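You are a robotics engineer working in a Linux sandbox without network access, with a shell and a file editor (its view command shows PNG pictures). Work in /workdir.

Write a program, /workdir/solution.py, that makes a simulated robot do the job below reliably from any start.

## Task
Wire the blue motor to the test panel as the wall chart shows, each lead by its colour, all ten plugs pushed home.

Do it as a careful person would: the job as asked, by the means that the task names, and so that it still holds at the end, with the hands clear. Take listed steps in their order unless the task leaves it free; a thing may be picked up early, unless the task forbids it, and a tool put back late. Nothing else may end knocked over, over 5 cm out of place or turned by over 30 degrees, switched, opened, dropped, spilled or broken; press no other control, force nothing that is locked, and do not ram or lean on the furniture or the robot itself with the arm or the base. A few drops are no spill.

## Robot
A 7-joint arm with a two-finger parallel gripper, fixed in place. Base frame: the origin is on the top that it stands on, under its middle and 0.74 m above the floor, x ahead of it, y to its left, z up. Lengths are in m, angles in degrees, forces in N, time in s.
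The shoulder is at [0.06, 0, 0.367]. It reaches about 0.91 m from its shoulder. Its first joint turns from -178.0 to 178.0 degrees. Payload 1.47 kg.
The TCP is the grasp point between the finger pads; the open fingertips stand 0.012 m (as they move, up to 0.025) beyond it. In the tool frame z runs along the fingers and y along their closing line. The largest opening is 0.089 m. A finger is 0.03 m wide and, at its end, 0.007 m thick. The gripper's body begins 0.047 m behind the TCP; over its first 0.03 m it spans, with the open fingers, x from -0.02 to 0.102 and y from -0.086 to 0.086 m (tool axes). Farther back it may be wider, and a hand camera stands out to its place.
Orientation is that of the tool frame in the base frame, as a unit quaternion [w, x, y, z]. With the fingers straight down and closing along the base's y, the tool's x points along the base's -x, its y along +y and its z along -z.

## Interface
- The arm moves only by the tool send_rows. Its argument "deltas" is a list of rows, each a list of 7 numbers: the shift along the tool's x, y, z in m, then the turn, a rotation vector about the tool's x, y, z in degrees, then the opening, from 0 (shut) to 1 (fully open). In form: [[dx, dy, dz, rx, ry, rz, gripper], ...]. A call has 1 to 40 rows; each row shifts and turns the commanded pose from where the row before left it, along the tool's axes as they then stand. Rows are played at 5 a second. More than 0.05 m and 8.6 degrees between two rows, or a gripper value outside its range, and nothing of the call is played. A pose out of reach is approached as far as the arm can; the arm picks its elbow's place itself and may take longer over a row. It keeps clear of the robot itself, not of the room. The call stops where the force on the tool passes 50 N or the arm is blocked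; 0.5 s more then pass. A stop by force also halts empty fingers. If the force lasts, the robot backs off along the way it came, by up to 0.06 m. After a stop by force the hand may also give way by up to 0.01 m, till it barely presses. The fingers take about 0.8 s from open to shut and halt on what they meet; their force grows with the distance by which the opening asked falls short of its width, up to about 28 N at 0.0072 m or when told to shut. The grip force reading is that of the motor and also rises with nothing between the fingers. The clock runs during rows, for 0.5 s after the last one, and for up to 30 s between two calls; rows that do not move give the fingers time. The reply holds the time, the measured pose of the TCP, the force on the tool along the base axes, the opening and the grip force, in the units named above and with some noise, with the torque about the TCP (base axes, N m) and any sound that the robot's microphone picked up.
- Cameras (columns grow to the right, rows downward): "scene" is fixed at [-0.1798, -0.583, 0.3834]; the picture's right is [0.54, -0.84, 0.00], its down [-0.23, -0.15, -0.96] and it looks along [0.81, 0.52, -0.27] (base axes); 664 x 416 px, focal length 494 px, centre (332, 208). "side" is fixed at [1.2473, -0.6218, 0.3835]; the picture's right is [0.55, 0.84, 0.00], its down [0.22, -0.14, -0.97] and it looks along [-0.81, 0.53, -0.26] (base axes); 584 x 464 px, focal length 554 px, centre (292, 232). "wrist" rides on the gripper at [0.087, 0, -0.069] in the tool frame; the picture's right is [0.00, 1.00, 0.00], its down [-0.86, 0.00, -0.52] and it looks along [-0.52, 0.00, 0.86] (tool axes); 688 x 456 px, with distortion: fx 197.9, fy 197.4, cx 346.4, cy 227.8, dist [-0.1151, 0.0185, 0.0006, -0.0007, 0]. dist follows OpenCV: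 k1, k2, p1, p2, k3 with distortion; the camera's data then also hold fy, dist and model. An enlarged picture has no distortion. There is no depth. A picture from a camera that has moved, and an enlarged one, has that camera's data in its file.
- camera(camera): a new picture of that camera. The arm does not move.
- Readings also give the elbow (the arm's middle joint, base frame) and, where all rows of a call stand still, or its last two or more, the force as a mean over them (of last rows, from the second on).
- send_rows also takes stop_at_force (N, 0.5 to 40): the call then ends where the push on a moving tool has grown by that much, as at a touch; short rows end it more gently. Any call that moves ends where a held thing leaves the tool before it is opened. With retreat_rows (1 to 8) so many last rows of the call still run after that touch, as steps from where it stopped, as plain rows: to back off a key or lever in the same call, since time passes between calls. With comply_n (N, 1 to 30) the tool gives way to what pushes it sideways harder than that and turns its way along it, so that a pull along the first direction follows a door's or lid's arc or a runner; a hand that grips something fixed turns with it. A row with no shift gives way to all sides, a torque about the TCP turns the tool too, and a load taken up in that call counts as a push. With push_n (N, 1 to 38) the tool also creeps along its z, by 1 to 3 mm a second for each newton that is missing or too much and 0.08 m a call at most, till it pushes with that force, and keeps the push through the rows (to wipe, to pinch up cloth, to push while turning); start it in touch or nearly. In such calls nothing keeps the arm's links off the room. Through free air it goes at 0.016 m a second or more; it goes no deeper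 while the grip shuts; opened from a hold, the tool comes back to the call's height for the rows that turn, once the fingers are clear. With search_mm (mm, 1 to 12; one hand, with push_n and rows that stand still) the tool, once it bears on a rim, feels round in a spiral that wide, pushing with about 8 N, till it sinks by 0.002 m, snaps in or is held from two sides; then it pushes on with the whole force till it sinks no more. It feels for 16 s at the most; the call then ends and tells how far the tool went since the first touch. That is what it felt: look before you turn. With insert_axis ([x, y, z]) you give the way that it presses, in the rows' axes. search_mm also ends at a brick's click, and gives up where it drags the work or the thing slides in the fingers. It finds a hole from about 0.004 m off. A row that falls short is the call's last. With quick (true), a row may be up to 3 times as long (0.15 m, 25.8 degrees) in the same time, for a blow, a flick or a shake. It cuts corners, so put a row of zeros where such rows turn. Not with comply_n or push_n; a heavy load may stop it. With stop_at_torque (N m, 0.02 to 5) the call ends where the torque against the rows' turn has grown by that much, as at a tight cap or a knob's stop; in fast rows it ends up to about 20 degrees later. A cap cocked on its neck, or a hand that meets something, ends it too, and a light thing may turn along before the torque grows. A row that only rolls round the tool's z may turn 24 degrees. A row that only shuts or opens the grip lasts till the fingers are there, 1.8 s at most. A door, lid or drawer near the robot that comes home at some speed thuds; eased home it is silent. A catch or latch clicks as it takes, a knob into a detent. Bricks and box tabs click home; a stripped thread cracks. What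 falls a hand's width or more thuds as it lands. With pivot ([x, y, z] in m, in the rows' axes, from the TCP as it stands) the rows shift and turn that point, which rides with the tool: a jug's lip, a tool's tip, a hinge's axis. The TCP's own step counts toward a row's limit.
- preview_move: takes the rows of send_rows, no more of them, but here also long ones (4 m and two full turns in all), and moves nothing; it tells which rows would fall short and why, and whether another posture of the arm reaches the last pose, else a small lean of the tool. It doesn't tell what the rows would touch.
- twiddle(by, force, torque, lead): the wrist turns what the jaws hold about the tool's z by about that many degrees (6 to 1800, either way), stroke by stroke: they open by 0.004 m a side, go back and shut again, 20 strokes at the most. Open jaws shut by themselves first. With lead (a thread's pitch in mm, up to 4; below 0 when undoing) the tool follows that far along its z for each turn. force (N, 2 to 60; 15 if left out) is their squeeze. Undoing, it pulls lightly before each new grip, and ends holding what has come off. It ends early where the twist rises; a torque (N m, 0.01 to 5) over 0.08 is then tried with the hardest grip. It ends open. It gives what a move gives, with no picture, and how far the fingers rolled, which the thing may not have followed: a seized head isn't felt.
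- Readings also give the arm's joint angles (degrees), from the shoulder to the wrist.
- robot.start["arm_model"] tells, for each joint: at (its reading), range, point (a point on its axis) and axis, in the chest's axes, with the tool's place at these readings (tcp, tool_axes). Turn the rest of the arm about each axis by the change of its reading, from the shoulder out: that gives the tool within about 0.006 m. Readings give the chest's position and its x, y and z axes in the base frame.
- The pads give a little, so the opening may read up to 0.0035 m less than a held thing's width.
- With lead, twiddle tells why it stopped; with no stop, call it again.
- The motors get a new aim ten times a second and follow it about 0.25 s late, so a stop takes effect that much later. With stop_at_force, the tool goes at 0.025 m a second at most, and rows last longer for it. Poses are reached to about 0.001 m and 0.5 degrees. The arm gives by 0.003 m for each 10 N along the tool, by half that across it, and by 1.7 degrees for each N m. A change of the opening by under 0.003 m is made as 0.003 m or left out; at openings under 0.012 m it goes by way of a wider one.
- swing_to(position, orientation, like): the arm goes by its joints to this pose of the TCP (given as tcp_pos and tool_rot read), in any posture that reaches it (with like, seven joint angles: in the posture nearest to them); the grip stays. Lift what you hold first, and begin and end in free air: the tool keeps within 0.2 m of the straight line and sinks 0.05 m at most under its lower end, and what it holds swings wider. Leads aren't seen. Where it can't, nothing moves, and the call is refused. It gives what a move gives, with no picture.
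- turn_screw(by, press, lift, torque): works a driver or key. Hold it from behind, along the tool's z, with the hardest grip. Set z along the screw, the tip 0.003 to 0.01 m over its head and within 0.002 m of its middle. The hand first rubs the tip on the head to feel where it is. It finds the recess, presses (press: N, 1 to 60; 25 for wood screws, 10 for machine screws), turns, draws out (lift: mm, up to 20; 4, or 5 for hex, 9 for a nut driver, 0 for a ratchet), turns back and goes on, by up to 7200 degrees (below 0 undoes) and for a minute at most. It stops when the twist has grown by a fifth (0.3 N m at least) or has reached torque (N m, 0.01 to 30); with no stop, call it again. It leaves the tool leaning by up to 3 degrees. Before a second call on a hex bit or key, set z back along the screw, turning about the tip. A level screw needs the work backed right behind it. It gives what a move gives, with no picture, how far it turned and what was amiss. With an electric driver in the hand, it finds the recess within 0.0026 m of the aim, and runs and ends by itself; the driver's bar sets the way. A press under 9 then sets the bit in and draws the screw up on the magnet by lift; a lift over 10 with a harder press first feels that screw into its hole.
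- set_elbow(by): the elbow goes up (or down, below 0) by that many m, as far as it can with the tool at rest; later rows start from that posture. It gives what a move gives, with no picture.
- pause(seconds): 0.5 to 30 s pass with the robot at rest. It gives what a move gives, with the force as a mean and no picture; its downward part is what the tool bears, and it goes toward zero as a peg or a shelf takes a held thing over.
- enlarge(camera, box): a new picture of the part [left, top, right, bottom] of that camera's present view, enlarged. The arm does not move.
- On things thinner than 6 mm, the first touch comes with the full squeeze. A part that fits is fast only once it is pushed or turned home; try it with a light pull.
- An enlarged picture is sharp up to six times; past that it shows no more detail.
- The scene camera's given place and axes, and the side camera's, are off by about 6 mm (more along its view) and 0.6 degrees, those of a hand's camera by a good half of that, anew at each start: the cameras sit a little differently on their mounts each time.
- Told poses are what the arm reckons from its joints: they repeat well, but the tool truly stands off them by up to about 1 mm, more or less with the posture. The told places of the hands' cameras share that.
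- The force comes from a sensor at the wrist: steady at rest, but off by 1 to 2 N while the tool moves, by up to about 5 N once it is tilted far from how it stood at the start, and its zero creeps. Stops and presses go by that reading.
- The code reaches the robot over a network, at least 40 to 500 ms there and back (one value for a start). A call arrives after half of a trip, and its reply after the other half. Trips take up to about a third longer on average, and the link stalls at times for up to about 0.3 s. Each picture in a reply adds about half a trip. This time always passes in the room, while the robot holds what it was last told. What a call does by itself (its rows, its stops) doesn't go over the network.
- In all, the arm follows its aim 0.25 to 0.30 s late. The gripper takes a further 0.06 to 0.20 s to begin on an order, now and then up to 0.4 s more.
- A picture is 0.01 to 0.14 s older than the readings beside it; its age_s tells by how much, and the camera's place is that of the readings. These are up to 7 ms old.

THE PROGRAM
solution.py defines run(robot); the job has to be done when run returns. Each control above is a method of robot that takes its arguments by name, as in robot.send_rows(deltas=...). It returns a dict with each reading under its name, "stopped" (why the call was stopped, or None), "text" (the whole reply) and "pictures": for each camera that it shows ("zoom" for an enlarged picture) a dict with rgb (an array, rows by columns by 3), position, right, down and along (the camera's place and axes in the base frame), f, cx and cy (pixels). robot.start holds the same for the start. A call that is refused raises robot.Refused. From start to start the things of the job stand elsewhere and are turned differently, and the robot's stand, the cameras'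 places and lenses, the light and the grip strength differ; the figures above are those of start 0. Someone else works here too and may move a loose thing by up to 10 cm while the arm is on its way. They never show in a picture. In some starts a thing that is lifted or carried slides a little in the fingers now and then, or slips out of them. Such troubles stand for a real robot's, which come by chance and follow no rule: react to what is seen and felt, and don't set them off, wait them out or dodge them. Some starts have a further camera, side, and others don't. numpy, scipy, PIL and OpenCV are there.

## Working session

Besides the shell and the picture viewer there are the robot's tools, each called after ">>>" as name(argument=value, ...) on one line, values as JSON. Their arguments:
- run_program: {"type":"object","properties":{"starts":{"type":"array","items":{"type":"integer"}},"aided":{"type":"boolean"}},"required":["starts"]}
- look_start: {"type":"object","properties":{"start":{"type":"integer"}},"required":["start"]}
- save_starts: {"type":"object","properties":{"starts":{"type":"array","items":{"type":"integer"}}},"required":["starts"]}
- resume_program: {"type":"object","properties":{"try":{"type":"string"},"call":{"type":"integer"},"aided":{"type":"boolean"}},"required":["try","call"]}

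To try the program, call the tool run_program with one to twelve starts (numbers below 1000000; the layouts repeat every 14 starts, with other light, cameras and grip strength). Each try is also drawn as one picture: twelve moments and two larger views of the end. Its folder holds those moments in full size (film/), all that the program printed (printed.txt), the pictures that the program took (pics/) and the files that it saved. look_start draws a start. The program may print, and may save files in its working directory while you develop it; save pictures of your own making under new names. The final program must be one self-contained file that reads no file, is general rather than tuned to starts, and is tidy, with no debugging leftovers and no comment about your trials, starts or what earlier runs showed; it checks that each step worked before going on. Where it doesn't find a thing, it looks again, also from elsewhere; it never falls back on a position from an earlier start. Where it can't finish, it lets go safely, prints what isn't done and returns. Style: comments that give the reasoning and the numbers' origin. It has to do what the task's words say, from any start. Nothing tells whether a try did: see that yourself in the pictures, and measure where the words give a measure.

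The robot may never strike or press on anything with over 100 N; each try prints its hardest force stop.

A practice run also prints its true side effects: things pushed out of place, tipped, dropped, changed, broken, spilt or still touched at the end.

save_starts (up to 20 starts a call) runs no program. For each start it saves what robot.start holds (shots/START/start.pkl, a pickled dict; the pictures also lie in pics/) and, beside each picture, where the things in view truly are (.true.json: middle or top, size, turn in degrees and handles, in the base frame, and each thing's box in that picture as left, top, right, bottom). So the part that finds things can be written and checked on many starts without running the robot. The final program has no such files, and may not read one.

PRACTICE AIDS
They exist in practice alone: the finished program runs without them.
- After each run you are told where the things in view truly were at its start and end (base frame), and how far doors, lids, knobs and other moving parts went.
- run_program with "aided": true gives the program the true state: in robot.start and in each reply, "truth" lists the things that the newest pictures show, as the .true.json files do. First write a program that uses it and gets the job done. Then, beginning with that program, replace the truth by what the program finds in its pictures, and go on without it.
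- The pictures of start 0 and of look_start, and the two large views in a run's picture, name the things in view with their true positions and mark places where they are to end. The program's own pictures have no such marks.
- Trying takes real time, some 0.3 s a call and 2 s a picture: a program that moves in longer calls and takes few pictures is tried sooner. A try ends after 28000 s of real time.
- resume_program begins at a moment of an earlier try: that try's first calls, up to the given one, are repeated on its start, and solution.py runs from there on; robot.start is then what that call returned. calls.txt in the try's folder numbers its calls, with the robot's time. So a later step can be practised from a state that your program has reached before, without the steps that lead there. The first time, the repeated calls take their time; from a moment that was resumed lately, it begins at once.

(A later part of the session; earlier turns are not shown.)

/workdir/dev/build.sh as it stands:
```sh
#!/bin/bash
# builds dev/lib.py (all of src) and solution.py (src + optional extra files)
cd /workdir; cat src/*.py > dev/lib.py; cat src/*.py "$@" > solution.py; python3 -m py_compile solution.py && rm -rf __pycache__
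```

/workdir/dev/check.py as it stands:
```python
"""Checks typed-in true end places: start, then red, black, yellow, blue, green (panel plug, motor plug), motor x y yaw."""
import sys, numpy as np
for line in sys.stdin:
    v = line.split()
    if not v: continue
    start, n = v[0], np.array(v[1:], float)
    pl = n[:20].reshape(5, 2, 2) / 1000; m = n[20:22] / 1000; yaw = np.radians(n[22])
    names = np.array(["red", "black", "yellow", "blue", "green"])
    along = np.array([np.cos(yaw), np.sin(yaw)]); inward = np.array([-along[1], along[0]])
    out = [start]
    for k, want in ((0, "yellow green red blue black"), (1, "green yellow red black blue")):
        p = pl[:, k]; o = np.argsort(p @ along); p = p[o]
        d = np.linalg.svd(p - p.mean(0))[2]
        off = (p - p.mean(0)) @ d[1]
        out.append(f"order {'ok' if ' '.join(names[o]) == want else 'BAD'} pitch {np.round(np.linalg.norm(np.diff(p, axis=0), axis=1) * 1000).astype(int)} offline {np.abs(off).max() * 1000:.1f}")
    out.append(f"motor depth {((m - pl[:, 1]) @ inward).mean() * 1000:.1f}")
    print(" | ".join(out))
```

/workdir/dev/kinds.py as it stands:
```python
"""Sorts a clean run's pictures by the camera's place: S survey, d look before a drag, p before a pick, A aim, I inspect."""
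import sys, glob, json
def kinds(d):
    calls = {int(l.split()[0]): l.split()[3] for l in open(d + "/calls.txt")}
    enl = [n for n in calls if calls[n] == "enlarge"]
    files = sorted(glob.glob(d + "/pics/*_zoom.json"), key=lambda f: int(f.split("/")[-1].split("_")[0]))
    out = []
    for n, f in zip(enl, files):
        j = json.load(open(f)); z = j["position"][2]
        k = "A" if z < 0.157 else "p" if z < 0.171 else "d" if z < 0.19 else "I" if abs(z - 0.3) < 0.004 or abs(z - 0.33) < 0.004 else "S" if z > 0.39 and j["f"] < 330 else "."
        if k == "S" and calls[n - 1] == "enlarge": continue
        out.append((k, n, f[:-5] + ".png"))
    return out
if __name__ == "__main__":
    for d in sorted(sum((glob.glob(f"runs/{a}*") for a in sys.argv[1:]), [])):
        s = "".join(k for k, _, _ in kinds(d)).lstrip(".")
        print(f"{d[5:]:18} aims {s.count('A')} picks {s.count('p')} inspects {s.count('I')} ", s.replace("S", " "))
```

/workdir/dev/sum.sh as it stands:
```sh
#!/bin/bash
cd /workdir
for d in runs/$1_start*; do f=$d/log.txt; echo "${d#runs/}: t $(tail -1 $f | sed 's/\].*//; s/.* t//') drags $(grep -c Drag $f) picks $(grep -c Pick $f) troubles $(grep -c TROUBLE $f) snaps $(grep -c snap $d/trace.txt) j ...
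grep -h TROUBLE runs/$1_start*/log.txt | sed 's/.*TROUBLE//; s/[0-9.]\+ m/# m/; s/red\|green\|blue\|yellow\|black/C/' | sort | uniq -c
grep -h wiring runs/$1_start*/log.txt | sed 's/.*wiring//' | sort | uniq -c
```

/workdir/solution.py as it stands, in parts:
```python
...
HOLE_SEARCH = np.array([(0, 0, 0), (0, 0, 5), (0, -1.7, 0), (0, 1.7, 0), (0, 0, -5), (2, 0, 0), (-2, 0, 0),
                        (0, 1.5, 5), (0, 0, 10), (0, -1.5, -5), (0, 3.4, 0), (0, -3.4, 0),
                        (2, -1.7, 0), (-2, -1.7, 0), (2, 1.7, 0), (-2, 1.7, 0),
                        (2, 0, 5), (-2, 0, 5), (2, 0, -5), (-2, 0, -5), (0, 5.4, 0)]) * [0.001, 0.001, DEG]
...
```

```bash
cd /workdir && dev/build.sh && cp solution.py dev/solution_v9.py
dev/sum.sh 025; for d in runs/025_start*; do echo "${d#runs/025_}: $(grep ' insert ' $d/log.txt | awk '{printf "%s%s ", ($4=="True"?"":"F"), $6}')"; done; grep -E "JAM|boot|insert False" runs/025_start*/log.txt | cut -c1-140
```

```text
025_start1002: t 792 drags 3 picks 10 troubles 0 snaps 10 jam 0 boot 0 reloc 0 thud 0 F50 0 maxgap 1.5
025_start1012: t 704 drags 3 picks 12 troubles 2 snaps 10 jam 0 boot 0 reloc 0 thud 0 F50 0 maxgap 2.0
025_start2015: t 910 drags 7 picks 10 troubles 0 snaps 10 jam 0 boot 0 reloc 0 thud 0 F50 0 maxgap 2.0
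025_start3013: t 1238 drags 18 picks 14 troubles 6 snaps 10 jam 0 boot 0 reloc 0 thud 0 F50 0 maxgap 2.5
025_start3023: t 896 drags 9 picks 10 troubles 1 snaps 10 jam 0 boot 0 reloc 0 thud 0 F50 0 maxgap 2.5
025_start3027: t 965 drags 10 picks 10 troubles 1 snaps 10 jam 0 boot 0 reloc 1 thud 0 F50 0 maxgap 2.0
025_start3029: t 1016 drags 12 picks 12 troubles 2 snaps 10 jam 0 boot 0 reloc 1 thud 0 F50 0 maxgap 2.5
025_start3033: t 970 drags 11 picks 12 troubles 3 snaps 10 jam 0 boot 0 reloc 0 thud 0 F50 0 maxgap 1.5
025_start3035: t 1078 drags 16 picks 10 troubles 6 snaps 10 jam 0 boot 0 reloc 0 thud 0 F50 0 maxgap 2.5
025_start3037: t 1370 drags 20 picks 11 troubles 3 snaps 10 jam 1 boot 0 reloc 0 thud 0 F50 0 maxgap 2.5
025_start3040: t 930 drags 9 picks 10 troubles 2 snaps 10 jam 1 boot 0 reloc 0 thud 0 F50 0 maxgap 2.0
025_start3044: t 777 drags 5 picks 10 troubles 0 snaps 10 jam 0 boot 0 reloc 0 thud 0 F50 0 maxgap 2.0
      1  the C lead is not where it was
     10  the C plug can't be taken as it lies
     13  the fingers came down on something
      2  the fingers shut at # m
     12  [('yellow', [('p', 0), ('m', 1)]), ('green', [('p', 1), ('m', 0)]), ('red', [('p', 2), ('m', 2)]), ('blue', [('p', 3), ('m', 4)]), ('black', [('p', 4), ('m', 3)])]
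start1002: 15 25 22 14 20 12 15 18 13 15 
start1012: 13 16 19 13 13 15 15 10 13 13 
start2015: 15 23 27 17 17 14 14 16 15 20 
start3013: 13 20 22 23 17 21 41 14 12 20 
start3023: 14 17 13 19 17 9 19 14 12 11 
start3027: 9 16 16 12 14 14 21 14 13 14 
start3029: 17 17 18 23 14 13 13 18 11 16 
start3033: 15 16 13 11 14 11 16 13 12 21 
start3035: 12 21 12 12 12 17 17 14 10 17 
start3037: 13 14 16 23 13 15 12 18 11 17 
start3040: 21 13 15 23 16 10 18 14 13 21 
start3044: 16 17 10 14 20 13 24 19 13 14 
runs/025_start3037/log.txt:[488 t950] push JAM snaps 0
runs/025_start3040/log.txt:[277 t509] push JAM snaps 0
```

```bash
cd /workdir && grep -B4 -A3 relocated runs/025_start3027/log.txt | cut -c1-150; grep -B3 -A3 "not where it was" runs/025_start*/log.txt | cut -c1-150; echo; cut -c1-110 runs/025_start3013/log.txt | grep -v "down [-0-9]\|push ok" | head -60
```

```text
[17 t21] wiring [('yellow', [('p', 0), ('m', 1)]), ('green', [('p', 1), ('m', 0)]), ('red', [('p', 2), ('m', 2)]), ('blue', [('p', 3), ('m', 4)]), ('b
[22 t26] relocated motor [0.0009 0.0001 0.    ] 0.1
[22 t26] green Drag cable [0.543 0.001] [ 0.   -0.15] 0 
[30 t41]    down 0.6
[38 t65] green Drag plug [ 0.459 -0.088] [-0.145  0.039] 53 
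runs/025_start3035/log.txt-[118 t206] blue Drag plug [ 0.246 -0.151] [-0.055 -0.095] 14 
runs/025_start3035/log.txt-[129 t224]    down 0.6
runs/025_start3035/log.txt-[138 t250] yellow Drag cable [ 0.633 -0.175] [0.026 0.015] 9 
runs/025_start3035/log.txt:[143 t258] TROUBLE the yellow lead is not where it was
runs/025_start3035/log.txt-[149 t270] blue Drag plug [ 0.191 -0.244] [-0.021  0.021] -15 
runs/025_start3035/log.txt-[158 t290]    down 0.4
runs/025_start3035/log.txt-[167 t313] yellow Drag plug [ 0.681 -0.17 ] [0.013 0.048] 26 

[19 t20] wiring [('yellow', [('p', 0), ('m', 1)]), ('green', [('p', 1), ('m', 0)]), ('red', [('p', 2), ('m', 2
[22 t22] green Drag RAKE [0.405 0.002] [-0.013 -0.048] 0 
[34 t46] the green plug at the panel Pick
[62 t87] insert True calls 13 miss [ 0.0007  0.0299 -0.0013]
[67 t97] green Drag RAKE [0.722 0.007] [-0.021 -0.077] 0 
[79 t124] green Drag cable [ 0.701 -0.028] [-0.021 -0.077] 0 
[97 t159] green Drag cable [ 0.67 -0.09] [ 0.   -0.05] 0 
[115 t196] blue Drag plug [ 0.715 -0.079] [-0.029 -0.008] 22 
[131 t227] black Drag plug [ 0.272 -0.092] [-0.021 -0.077] 34 
[151 t267] green Drag cable [ 0.632 -0.118] [-0.013  0.048] 0 
[168 t299] blue Drag plug [ 0.283 -0.143] [-0.048 -0.013] -1 
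[186 t338] the green plug at the motor Pick
[221 t384] insert True calls 20 miss [ 0.0004  0.0314 -0.0005]
[226 t394] the yellow plug at the motor Pick
[262 t445] insert True calls 22 miss [ 0.0008  0.0331 -0.0021]
[267 t454] the yellow plug at the panel Pick
[271 t461] TROUBLE the yellow plug can't be taken as it lies
[276 t471] yellow Drag plug [ 0.398 -0.085] [-0.05  0.  ] 2 
[292 t501] the yellow plug at the panel Pick
[329 t548] insert True calls 23 miss [ 0.0007  0.0302 -0.0017]
[334 t558] the blue plug at the panel Pick
[340 t568] TROUBLE the blue plug can't be taken as it lies
[346 t580] the blue plug at the panel Pick
[380 t632] insert True calls 17 miss [ 0.001   0.0309 -0.0008]
[385 t642] the blue plug at the motor Pick
[389 t648] TROUBLE the blue plug can't be taken as it lies
[394 t657] the blue plug at the motor Pick
[398 t663] TROUBLE the blue plug can't be taken as it lies
[403 t672] blue Drag plug [ 0.661 -0.062] [0.05 0.  ] -5 
[420 t704] the blue plug at the motor Pick
[455 t749] insert True calls 21 miss [ 0.0008  0.0331 -0.0021]
[460 t760] black Drag cable [ 0.408 -0.065] [-0.078 -0.078] 0 
[469 t772] TROUBLE the fingers shut at 0.0000 m
[474 t784] black Drag cable [ 0.405 -0.045] [-0.078 -0.078] 0 
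[481 t795] TROUBLE the fingers came down on something
[486 t807] black Drag cable [ 0.422 -0.08 ] [-0.04  -0.069] 0 
[502 t838] black Drag cable [ 0.436 -0.066] [ 0.013 -0.048] -34 
[519 t871] black Drag plug [ 0.48  -0.076] [-0.11  0.  ] 34 
[535 t902] the black plug at the panel Pick
[590 t970] insert True calls 41 miss [ 0.0011  0.0333 -0.0021]
[599 t983] black Drag cable [ 0.461 -0.157] [-0.013  0.048] 0 
[616 t1015] black Drag cable [ 0.525 -0.122] [ 0.026 -0.015] 4 
[632 t1045] black Drag plug [ 0.614 -0.128] [0.145 0.039] 9 
[649 t1082] the black plug at the motor Pick
[677 t1120] insert True calls 14 miss [ 0.0007  0.0319 -0.0023]
[682 t1130] the red plug at the panel Pick
[708 t1169] insert True calls 12 miss [ 0.0009  0.0304 -0.001 ]
[713 t1178] the red plug at the motor Pick
[747 t1225] insert True calls 20 miss [ 0.0006  0.0321 -0.0013]
[751 t1236] inspect panel {'green': 2.0, 'yellow': 2.0, 'blue': 2.5, 'black': 0.5, 'red': 2.0}
[753 t1238] inspect motor {'green': 1.0, 'yellow': 0.5, 'blue': 0.5, 'black': 0.0, 'red': 0.5}
```

```bash
cd /workdir && cmp solution.py dev/solution_v9.py && grep -nE "open\(|pickle|log\(\"|print\(|truth|start [0-9]|TODO|debug|trial|earlier run" solution.py; cp -r src dev/src_v9
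```

```text
1209:    def is_open(self, end, row):
2061:            blocked = [end.index for end in ends if not end.inserted and not self.room.is_open(end, ends)]
2148:        print(f"Stopped: {trouble}.")
2153:        print("Not done: no lead is plugged in.")
2155:        print(f"Not done: {', '.join(missing)}.")
2157:        print("All ten plugs are home.")
```

>>> run_program(starts=[5012,5013,5014,5015,5016,5017,5018,5019,5020,5021,5022,5023], aided=false)

```text
start 5012: the program ran to its end; ended at 669 s after 390 calls; force stops 0; side effects: none; picture: runs/026_start5012/film.png
truly, at the start (base frame, m): red test lead middle [0.574, -0.255, 0.003]; red plug middle [0.343, -0.266, 0.006], turned -88.0 degrees; red plug middle [0.805, -0.252, 0.006], turned -99.0 degrees; black test lead middle [0.504, -0.243, 0.005]; black plug middle [0.273, -0.239, 0.006], turned 90.0 degrees; black plug middle [0.733, -0.269, 0.006], turned -91.0 degrees; yellow test lead middle [0.584, -0.173, 0.003]; yellow plug middle [0.352, -0.157, 0.006], turned -105.0 degrees; yellow plug middle [0.814, -0.177, 0.006], turned -150.0 degrees; blue test lead middle [0.473, -0.173, 0.004]; blue plug middle [0.244, -0.191, 0.006], turned 92.0 degrees; blue plug middle [0.699, -0.13, 0.006], turned -79.0 degrees; green test lead middle [0.618, -0.063, 0.003]; green plug middle [0.386, -0.038, 0.006], turned -153.0 degrees; green plug middle [0.85, -0.087, 0.006], turned -116.0 degrees; rewound blue motor middle [0.632, 0.068, 0.07], turned -27.0 degrees
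truly, at the end (base frame, m): red test lead middle [0.446, -0.13, 0.035]; red plug middle [0.347, -0.022, 0.062], turned 49.0 degrees; red plug middle [0.587, -0.02, 0.062], turned -93.0 degrees; black test lead middle [0.496, -0.142, 0.03]; black plug middle [0.415, -0.024, 0.062], turned -2.0 degrees; black plug middle [0.617, -0.036, 0.062], turned -28.0 degrees; yellow test lead middle [0.414, -0.114, 0.031]; yellow plug middle [0.279, -0.02, 0.062], turned -1.0 degrees; yellow plug middle [0.557, -0.004, 0.062], turned -88.0 degrees; blue test lead middle [0.483, -0.133, 0.029]; blue plug middle [0.381, -0.023, 0.062], turned 7.0 degrees; blue plug middle [0.647, -0.051, 0.062], turned -57.0 degrees; green test lead middle [0.395, -0.112, 0.036]; green plug middle [0.313, -0.021, 0.062], turned 178.0 degrees; green plug middle [0.527, 0.011, 0.062], turned -28.0 degrees; rewound blue motor middle [0.632, 0.068, 0.07], turned -27.0 degrees
All ten plugs are home.

start 5013: the program ran to its end; ended at 940 s after 531 calls; force stops 0; side effects: none; picture: runs/026_start5013/film.png
truly, at the start (base frame, m): red test lead middle [0.42, 0.154, 0.003]; red plug middle [0.647, 0.19, 0.006], turned -101.0 degrees; red plug middle [0.193, 0.115, 0.006], turned 98.0 degrees; black test lead middle [0.562, 0.147, 0.004]; black plug middle [0.793, 0.153, 0.006], turned 76.0 degrees; black plug middle [0.33, 0.157, 0.007], turned -166.0 degrees; yellow test lead middle [0.515, 0.111, 0.003]; yellow plug middle [0.746, 0.119, 0.006], turned 61.0 degrees; yellow plug middle [0.3, 0.045, 0.006], turned 104.0 degrees; blue test lead middle [0.652, 0.064, 0.003]; blue plug middle [0.885, 0.053, 0.006], turned -4.0 degrees; blue plug middle [0.42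, 0.075, 0.006], turned 57.0 degrees; green test lead middle [0.425, 0.009, 0.003]; green plug middle [0.655, 0.047, 0.006], turned 42.0 degrees; green plug middle [0.195, -0.03, 0.006], turned 79.0 degrees
truly, at the end (base frame, m): red test lead middle [0.551, 0.081, 0.032]; red plug middle [0.705, -0.02, 0.062], turned 101.0 degrees; red plug middle [0.443, -0.019, 0.062], turned 2.0 degrees; black test lead middle [0.522, 0.079, 0.03]; black plug middle [0.641, -0.042, 0.062], turned -150.0 degrees; black plug middle [0.409, -0.018, 0.062], turned 178.0 degrees; yellow test lead middle [0.606, 0.086, 0.03]; yellow plug middle [0.77, 0.002, 0.062], turned -161.0 degrees; yellow plug middle [0.477, -0.02, 0.062], turned 126.0 degrees; blue test lead middle [0.522, 0.073, 0.03]; blue plug middle [0.674, -0.031, 0.062], turned -161.0 degrees; blue plug middle [0.375, -0.017, 0.062], turned 160.0 degrees; green test lead middle [0.583, 0.079, 0.034]; green plug middle [0.738, -0.009, 0.062], turned 5.0 degrees; green plug middle [0.51, -0.022, 0.062], turned 178.0 degrees; rewound blue motor middle [0.44, -0.118, 0.07], turned 178.0 degrees
All ten plugs are home.

start 5014: the program ran to its end; ended at 709 s after 437 calls; force stops 0; side effects: none; picture: runs/026_start5014/film.png
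truly, at the start (base frame, m): red test lead middle [0.334, -0.502, 0.003]; red plug middle [0.16, -0.347, 0.006], turned -180.0 degrees; red plug middle [0.508, -0.656, 0.006], turned -161.0 degrees; black test lead middle [0.259, -0.389, 0.003]; black plug middle [0.093, -0.226, 0.006], turned -161.0 degrees; black plug middle [0.424, -0.553, 0.006], turned -173.0 degrees; yellow test lead middle [0.372, -0.368, 0.004]; yellow plug middle [0.163, -0.266, 0.006], turned 62.0 degrees; yellow plug middle [0.554, -0.507, 0.006], turned -140.0 degrees; blue test lead middle [0.3, -0.288, 0.003]; blue plug middle [0.109, -0.155, 0.006], turned 143.0 degrees; blue plug middle [0.491, -0.421, 0.006], turned -156.0 degrees; green test lead middle [0.39, -0.399, 0.003]; green plug middle [0.218, -0.245, 0.006], turned -131.0 degrees; green plug middle [0.564, -0.552, 0.006], turned -133.0 degrees; grey test panel middle [0.32, -0.156, 0.07], turned -37.0 degrees
truly, at the end (base frame, m): red test lead middle [0.316, -0.383, 0.037]; red plug middle [0.267, -0.225, 0.062], turned -23.0 degrees; red plug middle [0.493, -0.379, 0.062], turned 69.0 degrees; black test lead middle [0.352, -0.417, 0.03]; black plug middle [0.321, -0.266, 0.062], turned -22.0 degrees; black plug middle [0.519, -0.401, 0.062], turned -130.0 degrees; yellow test lead middle [0.284, -0.344, 0.037]; yellow plug middle [0.213, -0.184, 0.062], turned -26.0 degrees; yellow plug middle [0.468, -0.356, 0.062], turned -61.0 degrees; blue test lead middle [0.363, -0.404, 0.036]; blue plug middle [0.294, -0.246, 0.062], turned 143.0 degrees; blue plug middle [0.544, -0.424, 0.062], turned 85.0 degrees; green test lead middle [0.275, -0.356, 0.031]; green plug middle [0.24, -0.204, 0.062], turned 123.0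 degrees; green plug middle [0.443, -0.334, 0.062], turned -108.0 degrees; rewound blue motor middle [0.559, -0.304, 0.07], turned -42.0 degrees
All ten plugs are home.

start 5015: the program ran to its end; ended at 786 s after 486 calls; force stops 0; side effects: none; picture: runs/026_start5015/film.png
truly, at the start (base frame, m): red test lead middle [0.644, -0.147, 0.003]; red plug middle [0.411, -0.136, 0.006], turned -141.0 degrees; red plug middle [0.876, -0.157, 0.006], turned -122.0 degrees; black test lead middle [0.503, -0.103, 0.003]; black plug middle [0.273, -0.095, 0.006], turned -86.0 degrees; black plug middle [0.735, -0.125, 0.006], turned 76.0 degrees; yellow test lead middle [0.592, -0.051, 0.004]; yellow plug middle [0.362, -0.072, 0.006], turned -90.0 degrees; yellow plug middle [0.824, -0.041, 0.006], turned -164.0 degrees; blue test lead middle [0.51, -0.068, 0.004]; blue plug middle [0.291, -0.14, 0.006], turned 93.0 degrees; blue plug middle [0.74, -0.033, 0.006], turned -78.0 degrees; green test lead middle [0.642, 0.012, 0.003]; green plug middle [0.411, -0.014, 0.006], turned -141.0 degrees; green plug middle [0.874, 0.039, 0.006], turned -104.0 degrees; grey test panel middle [0.402, 0.119, 0.07], turned 8.0 degrees
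truly, at the end (base frame, m): red test lead middle [0.556, -0.075, 0.04]; red plug middle [0.414, 0.033, 0.062], turned 43.0 degrees; red plug middle [0.681, 0.027, 0.062], turned 28.0 degrees; black test lead middle [0.584, -0.061, 0.036]; black plug middle [0.482, 0.042, 0.062], turned -161.0 degrees; black plug middle [0.714, 0.032, 0.062], turned -173.0 degrees; yellow test lead middle [0.516, -0.055, 0.029]; yellow plug middle [0.347, 0.023, 0.062], turned 9.0 degrees; yellow plug middle [0.647, 0.023, 0.062], turned -38.0 degrees; blue test lead middle [0.588, -0.043, 0.03]; blue plug middle [0.448, 0.037, 0.062], turned -125.0 degrees; blue plug middle [0.748, 0.036, 0.062], turned -173.0 degrees; green test lead middle [0.526, -0.07, 0.026]; green plug middle [0.381, 0.028, 0.062], turned 94.0 degrees; green plug middle [0.613, 0.019, 0.062], turned -56.0 degrees; rewound blue motor middle [0.668, 0.126, 0.07], turned 7.0 degrees
All ten plugs are home.

start 5016: the program ran to its end; ended at 944 s after 479 calls; force stops 0; side effects: none; picture: runs/026_start5016/film.png
truly, at the start (base frame, m): red test lead middle [0.501, 0.375, 0.003]; red plug middle [0.342, 0.205, 0.006], turned -92.0 degrees; red plug middle [0.66, 0.545, 0.006], turned -73.0 degrees; black test lead middle [0.283, 0.309, 0.004]; black plug middle [0.163, 0.116, 0.007], turned -45.0 degrees; black plug middle [0.384, 0.517, 0.006], turned 144.0 degrees; yellow test lead middle [0.46, 0.417, 0.003]; yellow plug middle [0.288, 0.26, 0.006], turned -77.0 degrees; yellow plug middle [0.632, 0.574, 0.006], turned -112.0 degrees; blue test lead middle [0.344, 0.366, 0.004]; blue plug middle [0.168, 0.215, 0.006], turned -77.0 degrees; blue plug middle [0.519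, 0.519, 0.006], turned -53.0 degrees; green test lead middle [0.388, 0.464, 0.003]; green plug middle [0.218, 0.308, 0.006], turned -40.0 degrees; green plug middle [0.562, 0.618, 0.006], turned -48.0 degrees; grey test panel middle [0.147, 0.445, 0.07], turned 37.0 degrees
truly, at the end (base frame, m): red test lead middle [0.35, 0.389, 0.038]; red plug middle [0.199, 0.377, 0.062], turned 102.0 degrees; red plug middle [0.373, 0.571, 0.062], turned 107.0 degrees; black test lead middle [0.372, 0.408, 0.031]; black plug middle [0.253, 0.418, 0.062], turned -143.0 degrees; black plug middle [0.402, 0.588, 0.062], turned 30.0 degrees; yellow test lead middle [0.308, 0.367, 0.045]; yellow plug middle [0.145, 0.336, 0.062], turned 69.0 degrees; yellow plug middle [0.343, 0.554, 0.062], turned -5.0 degrees; blue test lead middle [0.387, 0.423, 0.034]; blue plug middle [0.226, 0.397, 0.062], turned 60.0 degrees; blue plug middle [0.431, 0.605, 0.062], turned 30.0 degrees; green test lead middle [0.326, 0.38, 0.031]; green plug middle [0.172, 0.356, 0.062], turned 47.0 degrees; green plug middle [0.314, 0.537, 0.062], turned 30.0 degrees; rewound blue motor middle [0.322, 0.656, 0.07], turned 30.0 degrees
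All ten plugs are home.

start 5017: the program ran to its end; ended at 729 s after 457 calls; force stops 0; side effects: none; picture: runs/026_start5017/film.png
truly, at the start (base frame, m): red test lead middle [0.5, 0.349, 0.003]; red plug middle [0.329, 0.191, 0.006], turned 165.0 degrees; red plug middle [0.672, 0.506, 0.006], turned -90.0 degrees; black test lead middle [0.394, 0.281, 0.003]; black plug middle [0.236, 0.11, 0.006], turned -70.0 degrees; black plug middle [0.553, 0.452, 0.006], turned -80.0 degrees; yellow test lead middle [0.475, 0.43, 0.003]; yellow plug middle [0.316, 0.259, 0.006], turned -71.0 degrees; yellow plug middle [0.634, 0.6, 0.006], turned -104.0 degrees; blue test lead middle [0.316, 0.331, 0.003]; blue plug middle [0.161, 0.158, 0.006], turned -134.0 degrees; blue plug middle [0.471, 0.505, 0.006], turned -72.0 degrees; green test lead middle [0.343, 0.421, 0.003]; green plug middle [0.181, 0.253, 0.006], turned -101.0 degrees; green plug middle [0.505, 0.589, 0.006], turned -64.0 degrees; grey test panel middle [0.124, 0.364, 0.07], turned 38.0 degrees
truly, at the end (base frame, m): red test lead middle [0.353, 0.335, 0.038]; red plug middle [0.187, 0.321, 0.062], turned 79.0 degrees; red plug middle [0.366, 0.502, 0.062], turned 91.0 degrees; black test lead middle [0.387, 0.367, 0.034]; black plug middle [0.232, 0.372, 0.062], turned 83.0 degrees; black plug middle [0.39, 0.526, 0.062], turned 44.0 degrees; yellow test lead middle [0.317, 0.31, 0.04]; yellow plug middle [0.141, 0.27, 0.062], turned 49.0 degrees; yellow plug middle [0.342, 0.478, 0.062], turned 9.0 degrees; blue test lead middle [0.384, 0.378, 0.037]; blue plug middle [0.209, 0.346, 0.062], turned 62.0 degrees; blue plug middle [0.415, 0.549, 0.062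], turned -18.0 degrees; green test lead middle [0.329, 0.314, 0.032]; green plug middle [0.164, 0.295, 0.062], turned 48.0 degrees; green plug middle [0.317, 0.455, 0.062], turned 39.0 degrees; rewound blue motor middle [0.296, 0.572, 0.07], turned 44.0 degrees
All ten plugs are home.

start 5018: the program ran to its end; ended at 746 s after 460 calls; force stops 0; side effects: none; picture: runs/026_start5018/film.png
truly, at the start (base frame, m): red test lead middle [0.593, -0.264, 0.003]; red plug middle [0.36, -0.257, 0.006], turned -140.0 degrees; red plug middle [0.826, -0.27, 0.006], turned -121.0 degrees; black test lead middle [0.46, -0.217, 0.003]; black plug middle [0.227, -0.221, 0.006], turned -115.0 degrees; black plug middle [0.693, -0.212, 0.006], turned -127.0 degrees; yellow test lead middle [0.549, -0.168, 0.003]; yellow plug middle [0.317, -0.187, 0.006], turned -113.0 degrees; yellow plug middle [0.782, -0.15, 0.006], turned -147.0 degrees; blue test lead middle [0.459, -0.054, 0.003]; blue plug middle [0.226, -0.058, 0.006], turned 179.0 degrees; blue plug middle [0.692, -0.049, 0.006], turned -119.0 degrees; green test lead middle [0.644, -0.142, 0.003]; green plug middle [0.412, -0.154, 0.006], turned -144.0 degrees; green plug middle [0.877, -0.129, 0.006], turned -107.0 degrees; grey test panel middle [0.389, 0.03, 0.07], turned 3.0 degrees
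truly, at the end (base frame, m): red test lead middle [0.522, -0.132, 0.035]; red plug middle [0.394, -0.057, 0.062], turned 31.0 degrees; red plug middle [0.633, 0.008, 0.062], turned 81.0 degrees; black test lead middle [0.565, -0.133, 0.03]; black plug middle [0.461, -0.053, 0.062], turned 20.0 degrees; black plug middle [0.667, 0.007, 0.062], turned -1.0 degrees; yellow test lead middle [0.478, -0.125, 0.033]; yellow plug middle [0.326, -0.061, 0.062], turned 4.0 degrees; yellow plug middle [0.599, 0.009, 0.062], turned -141.0 degrees; blue test lead middle [0.564, -0.115, 0.031]; blue plug middle [0.428, -0.055, 0.062], turned 3.0 degrees; blue plug middle [0.701, 0.007, 0.062], turned 25.0 degrees; green test lead middle [0.477, -0.136, 0.031]; green plug middle [0.36, -0.059, 0.062], turned 39.0 degrees; green plug middle [0.565, 0.009, 0.062], turned -165.0 degrees; rewound blue motor middle [0.634, 0.107, 0.07], turned -1.0 degrees
All ten plugs are home.

start 5019: the program ran to its end; ended at 1101 s after 511 calls; force stops 0; side effects: none; picture: runs/026_start5019/film.png
truly, at the start (base frame, m): red test lead middle [0.286, -0.498, 0.003]; red plug middle [0.113, -0.343, 0.006], turned 180.0 degrees; red plug middle [0.46, -0.654, 0.006], turned -161.0 degrees; black test lead middle [0.22, -0.395, 0.003]; black plug middle [0.05, -0.236, 0.006], turned -160.0 degrees; black plug middle [0.39, -0.554, 0.006], turned -171.0 degrees; yellow test lead middle [0.363, -0.459, 0.003]; yellow plug middle [0.196, -0.297, 0.006], turned -162.0 degrees; yellow plug middle [0.531, -0.621, 0.006], turned 165.0 degrees; blue test lead middle [0.311, -0.325, 0.003]; blue plug middle [0.154, -0.152, 0.006], turned 130.0 degrees; blue plug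 middle [0.468, -0.497, 0.006], turned -168.0 degrees; green test lead middle [0.391, -0.377, 0.003]; green plug middle [0.246, -0.194, 0.006], turned 161.0 degrees; green plug middle [0.536, -0.559, 0.006], turned -162.0 degrees
truly, at the end (base frame, m): red test lead middle [0.306, -0.365, 0.035]; red plug middle [0.317, -0.207, 0.062], turned 66.0 degrees; red plug middle [0.477, -0.401, 0.062], turned -57.0 degrees; black test lead middle [0.332, -0.407, 0.03]; black plug middle [0.36, -0.26, 0.062], turned 42.0 degrees; black plug middle [0.491, -0.432, 0.062], turned 147.0 degrees; yellow test lead middle [0.29, -0.326, 0.036]; yellow plug middle [0.274, -0.155, 0.062], turned -50.0 degrees; yellow plug middle [0.463, -0.37, 0.062], turned -65.0 degrees; blue test lead middle [0.337, -0.383, 0.029]; blue plug middle [0.339, -0.234, 0.062], turned 101.0 degrees; blue plug middle [0.505, -0.463, 0.062], turned -70.0 degrees; green test lead middle [0.299, -0.339, 0.029]; green plug middle [0.295, -0.181, 0.062], turned -34.0 degrees; green plug middle [0.448, -0.339, 0.062], turned -65.0 degrees; rewound blue motor middle [0.566, -0.358, 0.07], turned -65.0 degrees
All ten plugs are home.

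start 5020: the program ran to its end; ended at 720 s after 429 calls; force stops 0; side effects: none; picture: runs/026_start5020/film.png
truly, at the start (base frame, m): red test lead middle [0.549, -0.232, 0.004]; red plug middle [0.324, -0.29, 0.006], turned 109.0 degrees; red plug middle [0.78, -0.221, 0.006], turned -94.0 degrees; black test lead middle [0.464, -0.227, 0.003]; black plug middle [0.232, -0.244, 0.006], turned 170.0 degrees; black plug middle [0.692, -0.186, 0.007], turned 19.0 degrees; yellow test lead middle [0.596, -0.165, 0.003]; yellow plug middle [0.364, -0.188, 0.006], turned -122.0 degrees; yellow plug middle [0.828, -0.142, 0.006], turned -152.0 degrees; blue test lead middle [0.421, -0.16, 0.003]; blue plug middle [0.188, -0.166, 0.006], turned -166.0 degrees; blue plug middle [0.653, -0.141, 0.006], turned -113.0 degrees; green test lead middle [0.564, -0.095, 0.003]; green plug middle [0.331, -0.103, 0.006], turned -145.0 degrees; green plug middle [0.797, -0.087, 0.006], turned -108.0 degrees; grey test panel middle [0.35, 0.042, 0.07], turned 5.0 degrees
truly, at the end (base frame, m): red test lead middle [0.499, -0.165, 0.036]; red plug middle [0.358, -0.045, 0.062], turned 5.0 degrees; red plug middle [0.622, -0.082, 0.062], turned 3.0 degrees; black test lead middle [0.53, -0.166, 0.033]; black plug middle [0.426, -0.039, 0.062], turned 48.0 degrees; black plug middle [0.656, -0.08, 0.062], turned -27.0 degrees; yellow test lead middle [0.451, -0.158, 0.038]; yellow plug middle [0.29, -0.051, 0.062], turned 5.0 degrees; yellow plug middle [0.588, -0.083, 0.062], turned -9.0 degrees; blue test lead middle [0.542, -0.152, 0.03]; blue plug middle [0.392, -0.042, 0.062], turned 6.0 degrees; blue plug middle [0.69, -0.078, 0.062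], turned -127.0 degrees; green test lead middle [0.468, -0.142, 0.03]; green plug middle [0.324, -0.048, 0.062], turned -120.0 degrees; green plug middle [0.554, -0.085, 0.062], turned -12.0 degrees; rewound blue motor middle [0.616, 0.017, 0.07], turned 3.0 degrees
All ten plugs are home.

start 5021: the program ran to its end; ended at 1001 s after 467 calls; force stops 0; side effects: none; picture: runs/026_start5021/film.png
truly, at the start (base frame, m): red test lead middle [0.301, -0.521, 0.003]; red plug middle [0.138, -0.355, 0.006], turned 176.0 degrees; red plug middle [0.465, -0.687, 0.006], turned -165.0 degrees; black test lead middle [0.239, -0.387, 0.003]; black plug middle [0.072, -0.224, 0.006], turned 172.0 degrees; black plug middle [0.39, -0.563, 0.006], turned 152.0 degrees; yellow test lead middle [0.351, -0.472, 0.003]; yellow plug middle [0.192, -0.302, 0.006], turned -170.0 degrees; yellow plug middle [0.509, -0.643, 0.006], turned 153.0 degrees; blue test lead middle [0.353, -0.353, 0.003]; blue plug middle [0.22, -0.162, 0.006], turned 73.0 degrees; blue plug middle [0.487, -0.544, 0.006], turned -170.0 degrees; green test lead middle [0.479, -0.388, 0.003]; green plug middle [0.308, -0.231, 0.006], turned 145.0 degrees; green plug middle [0.663, -0.531, 0.006], turned -165.0 degrees; grey test panel middle [0.37, -0.148, 0.07], turned -45.0 degrees
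truly, at the end (base frame, m): red test lead middle [0.308, -0.372, 0.035]; red plug middle [0.308, -0.209, 0.062], turned 43.0 degrees; red plug middle [0.478, -0.403, 0.062], turned -17.0 degrees; black test lead middle [0.338, -0.413, 0.03]; black plug middle [0.356, -0.257, 0.062], turned 90.0 degrees; black plug middle [0.495, -0.433, 0.062], turned 150.0 degrees; yellow test lead middle [0.291, -0.336, 0.03]; yellow plug middle [0.26, -0.161, 0.062], turned -44.0 degrees; yellow plug middle [0.46, -0.374, 0.062], turned -81.0 degrees; blue test lead middle [0.343, -0.403, 0.031]; blue plug middle [0.332, -0.233, 0.062], turned -45.0 degrees; blue plug middle [0.513, -0.462, 0.062], turned -79.0 degrees; green test lead middle [0.277, -0.335, 0.03]; green plug middle [0.284, -0.185, 0.062], turned 131.0 degrees; green plug middle [0.443, -0.345, 0.062], turned -59.0 degrees; rewound blue motor middle [0.562, -0.352, 0.07], turned -59.0 degrees
All ten plugs are home.

start 5022: the program ran to its end; ended at 841 s after 431 calls; force stops 0; side effects: none; picture: runs/026_start5022/film.png
truly, at the start (base frame, m): red test lead middle [0.453, 0.177, 0.003]; red plug middle [0.686, 0.178, 0.006], turned 42.0 degrees; red plug middle [0.22, 0.177, 0.006], turned 60.0 degrees; black test lead middle [0.632, 0.091, 0.003]; black plug middle [0.856, 0.031, 0.006], turned 72.0 degrees; black plug middle [0.409, 0.153, 0.006], turned -105.0 degrees; yellow test lead middle [0.452, 0.131, 0.003]; yellow plug middle [0.685, 0.124, 0.006], turned 19.0 degrees; yellow plug middle [0.219, 0.14, 0.006], turned 27.0 degrees; blue test lead middle [0.63, 0.098, 0.004]; blue plug middle [0.86, 0.133, 0.006], turned 86.0 degrees; blue plug middle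 [0.4, 0.083, 0.006], turned -90.0 degrees; green test lead middle [0.431, -0.027, 0.003]; green plug middle [0.661, 0.009, 0.006], turned 42.0 degrees; green plug middle [0.201, -0.065, 0.006], turned 79.0 degrees; rewound blue motor middle [0.428, -0.129, 0.07], turned 168.0 degrees
truly, at the end (base frame, m): red test lead middle [0.574, 0.054, 0.035]; red plug middle [0.714, -0.065, 0.062], turned 94.0 degrees; red plug middle [0.448, -0.032, 0.062], turned -52.0 degrees; black test lead middle [0.544, 0.056, 0.03]; black plug middle [0.647, -0.077, 0.062], turned -149.0 degrees; black plug middle [0.415, -0.025, 0.062], turned 99.0 degrees; yellow test lead middle [0.626, 0.051, 0.033]; yellow plug middle [0.781, -0.053, 0.062], turned -170.0 degrees; yellow plug middle [0.481, -0.039, 0.062], turned 150.0 degrees; blue test lead middle [0.54, 0.052, 0.032]; blue plug middle [0.681, -0.071, 0.062], turned -74.0 degrees; blue plug middle [0.382, -0.017, 0.062], turned 75.0 degrees; green test lead middle [0.609, 0.049, 0.029]; green plug middle [0.748, -0.059, 0.062], turned -159.0 degrees; green plug middle [0.514, -0.047, 0.062], turned 167.0 degrees; rewound blue motor middle [0.428, -0.129, 0.07], turned 168.0 degrees
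All ten plugs are home.

start 5023: the program ran to its end; ended at 834 s after 496 calls; force stops 0; side effects: none; picture: runs/026_start5023/film.png
truly, at the start (base frame, m): red test lead middle [0.625, -0.24, 0.003]; red plug middle [0.392, -0.247, 0.006], turned -137.0 degrees; red plug middle [0.858, -0.232, 0.006], turned -118.0 degrees; black test lead middle [0.437, -0.196, 0.003]; black plug middle [0.204, -0.189, 0.006], turned -118.0 degrees; black plug middle [0.67, -0.203, 0.006], turned -130.0 degrees; yellow test lead middle [0.658, -0.097, 0.003]; yellow plug middle [0.441, -0.039, 0.006], turned -101.0 degrees; yellow plug middle [0.871, -0.156, 0.006], turned -92.0 degrees; blue test lead middle [0.479, -0.151, 0.003]; blue plug middle [0.246, -0.153, 0.006], turned 170.0 degrees; blue plug middle [0.712, -0.151, 0.006], turned -112.0 degrees; green test lead middle [0.562, -0.099, 0.004]; green plug middle [0.332, -0.066, 0.006], turned -172.0 degrees; green plug middle [0.793, -0.122, 0.006], turned -82.0 degrees
truly, at the end (base frame, m): red test lead middle [0.529, -0.121, 0.031]; red plug middle [0.409, 0.015, 0.062], turned 11.0 degrees; red plug middle [0.669, -0.058, 0.062], turned 85.0 degrees; black test lead middle [0.567, -0.117, 0.03]; black plug middle [0.477, 0.015, 0.062], turned -7.0 degrees; black plug middle [0.703, -0.057, 0.062], turned -172.0 degrees; yellow test lead middle [0.479, -0.109, 0.027]; yellow plug middle [0.341, 0.014, 0.062], turned 30.0 degrees; yellow plug middle [0.635, -0.058, 0.062], turned 0.0 degrees; blue test lead middle [0.576, -0.107, 0.032]; blue plug middle [0.443, 0.015, 0.062], turned 9.0 degrees; blue plug middle [0.737, -0.057, 0.062], turned -43.0 degrees; green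 test lead middle [0.517, -0.091, 0.033]; green plug middle [0.375, 0.014, 0.062], turned 51.0 degrees; green plug middle [0.601, -0.058, 0.062], turned 1.0 degrees; rewound blue motor middle [0.668, 0.042, 0.07], turned 0.0 degrees
All ten plugs are home.
```

```bash
cd /workdir && python3 dev/check.py <<'EOF'
5012 347 -22 587 -20 415 -24 617 -36 279 -20 557 -4 381 -23 647 -51 313 -21 527 11 632 68 -27
5013 705 -20 443 -19 641 -42 409 -18 770 2 477 -20 674 -31 375 -17 738 -9 510 -22 440 -118 178
5014 267 -225 493 -379 321 -266 519 -401 213 -184 468 -356 294 -246 544 -424 240 -204 443 -334 559 -304 -42
5015 414 33 681 27 482 42 714 32 347 23 647 23 448 37 748 36 381 28 613 19 668 126 7
5016 199 377 373 571 253 418 402 588 145 336 343 554 226 397 431 605 172 356 314 537 322 656 30
5017 187 321 366 502 232 372 390 526 141 270 342 478 209 346 415 549 164 295 317 455 296 572 44
5018 394 -57 633 8 461 -53 667 7 326 -61 599 9 428 -55 701 7 360 -59 565 9 634 107 -1
5019 317 -207 477 -401 360 -260 491 -432 274 -155 463 -370 339 -234 505 -463 295 -181 448 -339 566 -358 -65
5020 358 -45 622 -82 426 -39 656 -80 290 -51 588 -83 392 -42 690 -78 324 -48 554 -85 616 17 3
5021 308 -209 478 -403 356 -257 495 -433 260 -161 460 -374 332 -233 513 -462 284 -185 443 -345 562 -352 -59
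5022 714 -65 448 -32 647 -77 415 -25 781 -53 481 -39 681 -71 382 -17 748 -59 514 -47 428 -129 168
5023 409 15 669 -58 477 15 703 -57 341 14 635 -58 443 15 737 -57 375 14 601 -58 668 42 0
EOF
python3 dev/kinds.py 026; python3 -c "
import numpy as np
d=np.array([232-141,372-270]); a=np.arctan2(d[1],d[0]); print(np.degrees(a)); c=np.array([.187,.321])+.087*np.array([-np.sin(a),np.cos(a)]); print(c, np.linalg.norm(c-[.124,.364]))"
```

```text
5012 | order ok pitch [34 34 34 34] offline 0.0 | order ok pitch [34 34 34 34] offline 0.4 | motor depth 98.8
5013 | order ok pitch [34 35 33 35] offline 0.2 | order ok pitch [33 34 34 34] offline 0.4 | motor depth 98.8
5014 | order ok pitch [34 34 34 34] offline 0.3 | order ok pitch [33 34 34 34] offline 0.4 | motor depth 99.5
5015 | order ok pitch [34 33 34 34] offline 0.5 | order ok pitch [34 34 33 34] offline 0.4 | motor depth 99.4
5016 | order ok pitch [34 34 34 34] offline 0.2 | order ok pitch [34 34 34 34] offline 0.2 | motor depth 98.9
5017 | order ok pitch [34 35 33 35] offline 0.3 | order ok pitch [34 34 34 34] offline 0.6 | motor depth 99.0
5018 | order ok pitch [34 34 34 33] offline 0.0 | order ok pitch [34 34 34 34] offline 0.4 | motor depth 99.0
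5019 | order ok pitch [33 34 35 33] offline 0.3 | order ok pitch [34 34 34 34] offline 0.4 | motor depth 99.0
5020 | order ok pitch [34 34 34 34] offline 0.0 | order ok pitch [34 34 34 34] offline 0.4 | motor depth 98.8
5021 | order ok pitch [34 34 34 34] offline 0.0 | order ok pitch [34 34 34 34] offline 0.4 | motor depth 98.6
5022 | order ok pitch [34 35 34 35] offline 0.1 | order ok pitch [34 34 34 34] offline 0.4 | motor depth 99.0
5023 | order ok pitch [34 34 34 34] offline 0.4 | order ok pitch [34 34 34 34] offline 0.4 | motor depth 99.6
026_start5012      aims 10 picks 10 inspects 2   d d pA pA pA pA pA pA pA pA pA pAII
026_start5013      aims 10 picks 12 inspects 2   pA d d d d pA pA d p p d d d d pA pA pA pA pA pA pAII
026_start5014      aims 10 picks 10 inspects 2   d d d  d pA pA pA pA pA pA pA pA pA pAII
026_start5015      aims 10 picks 10 inspects 2    d pA  d d d pA pA d pA pA pA pA pA pA pAII
026_start5016      aims 10 picks 12 inspects 4   d pA pA p p d pAII d pA pA pA pA pA pA pAII
026_start5017      aims 10 picks 10 inspects 2   d pA d d d pA pA pA pA pA pA pA pA pAII
026_start5018      aims 10 picks 12 inspects 2     pA pA p p d pA d d pA pA pA pA pA pA pAII
026_start5019      aims 10 picks 10 inspects 2   d d d d pA d d pA d pA d d pA  pA pA pA pA pA pAII
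026_start5020      aims 10 picks 10 inspects 2   d pA pA pA pA pA pA pA d pA pA pAII
026_start5021      aims 10 picks 10 inspects 2   d  d d pA d d pA pA d  pA pA pA pA pA pA pAII
026_start5022      aims 10 picks 10 inspects 2   d pA d pA d pA pA pA pA pA pA pA pAII
026_start5023      aims 10 picks 12 inspects 2   d  pA d d d p p d d pA pA pA pA pA pA pA pA pAII
48.262033477396756
[0.12208084 0.37891807] 0.01504101147832675
```

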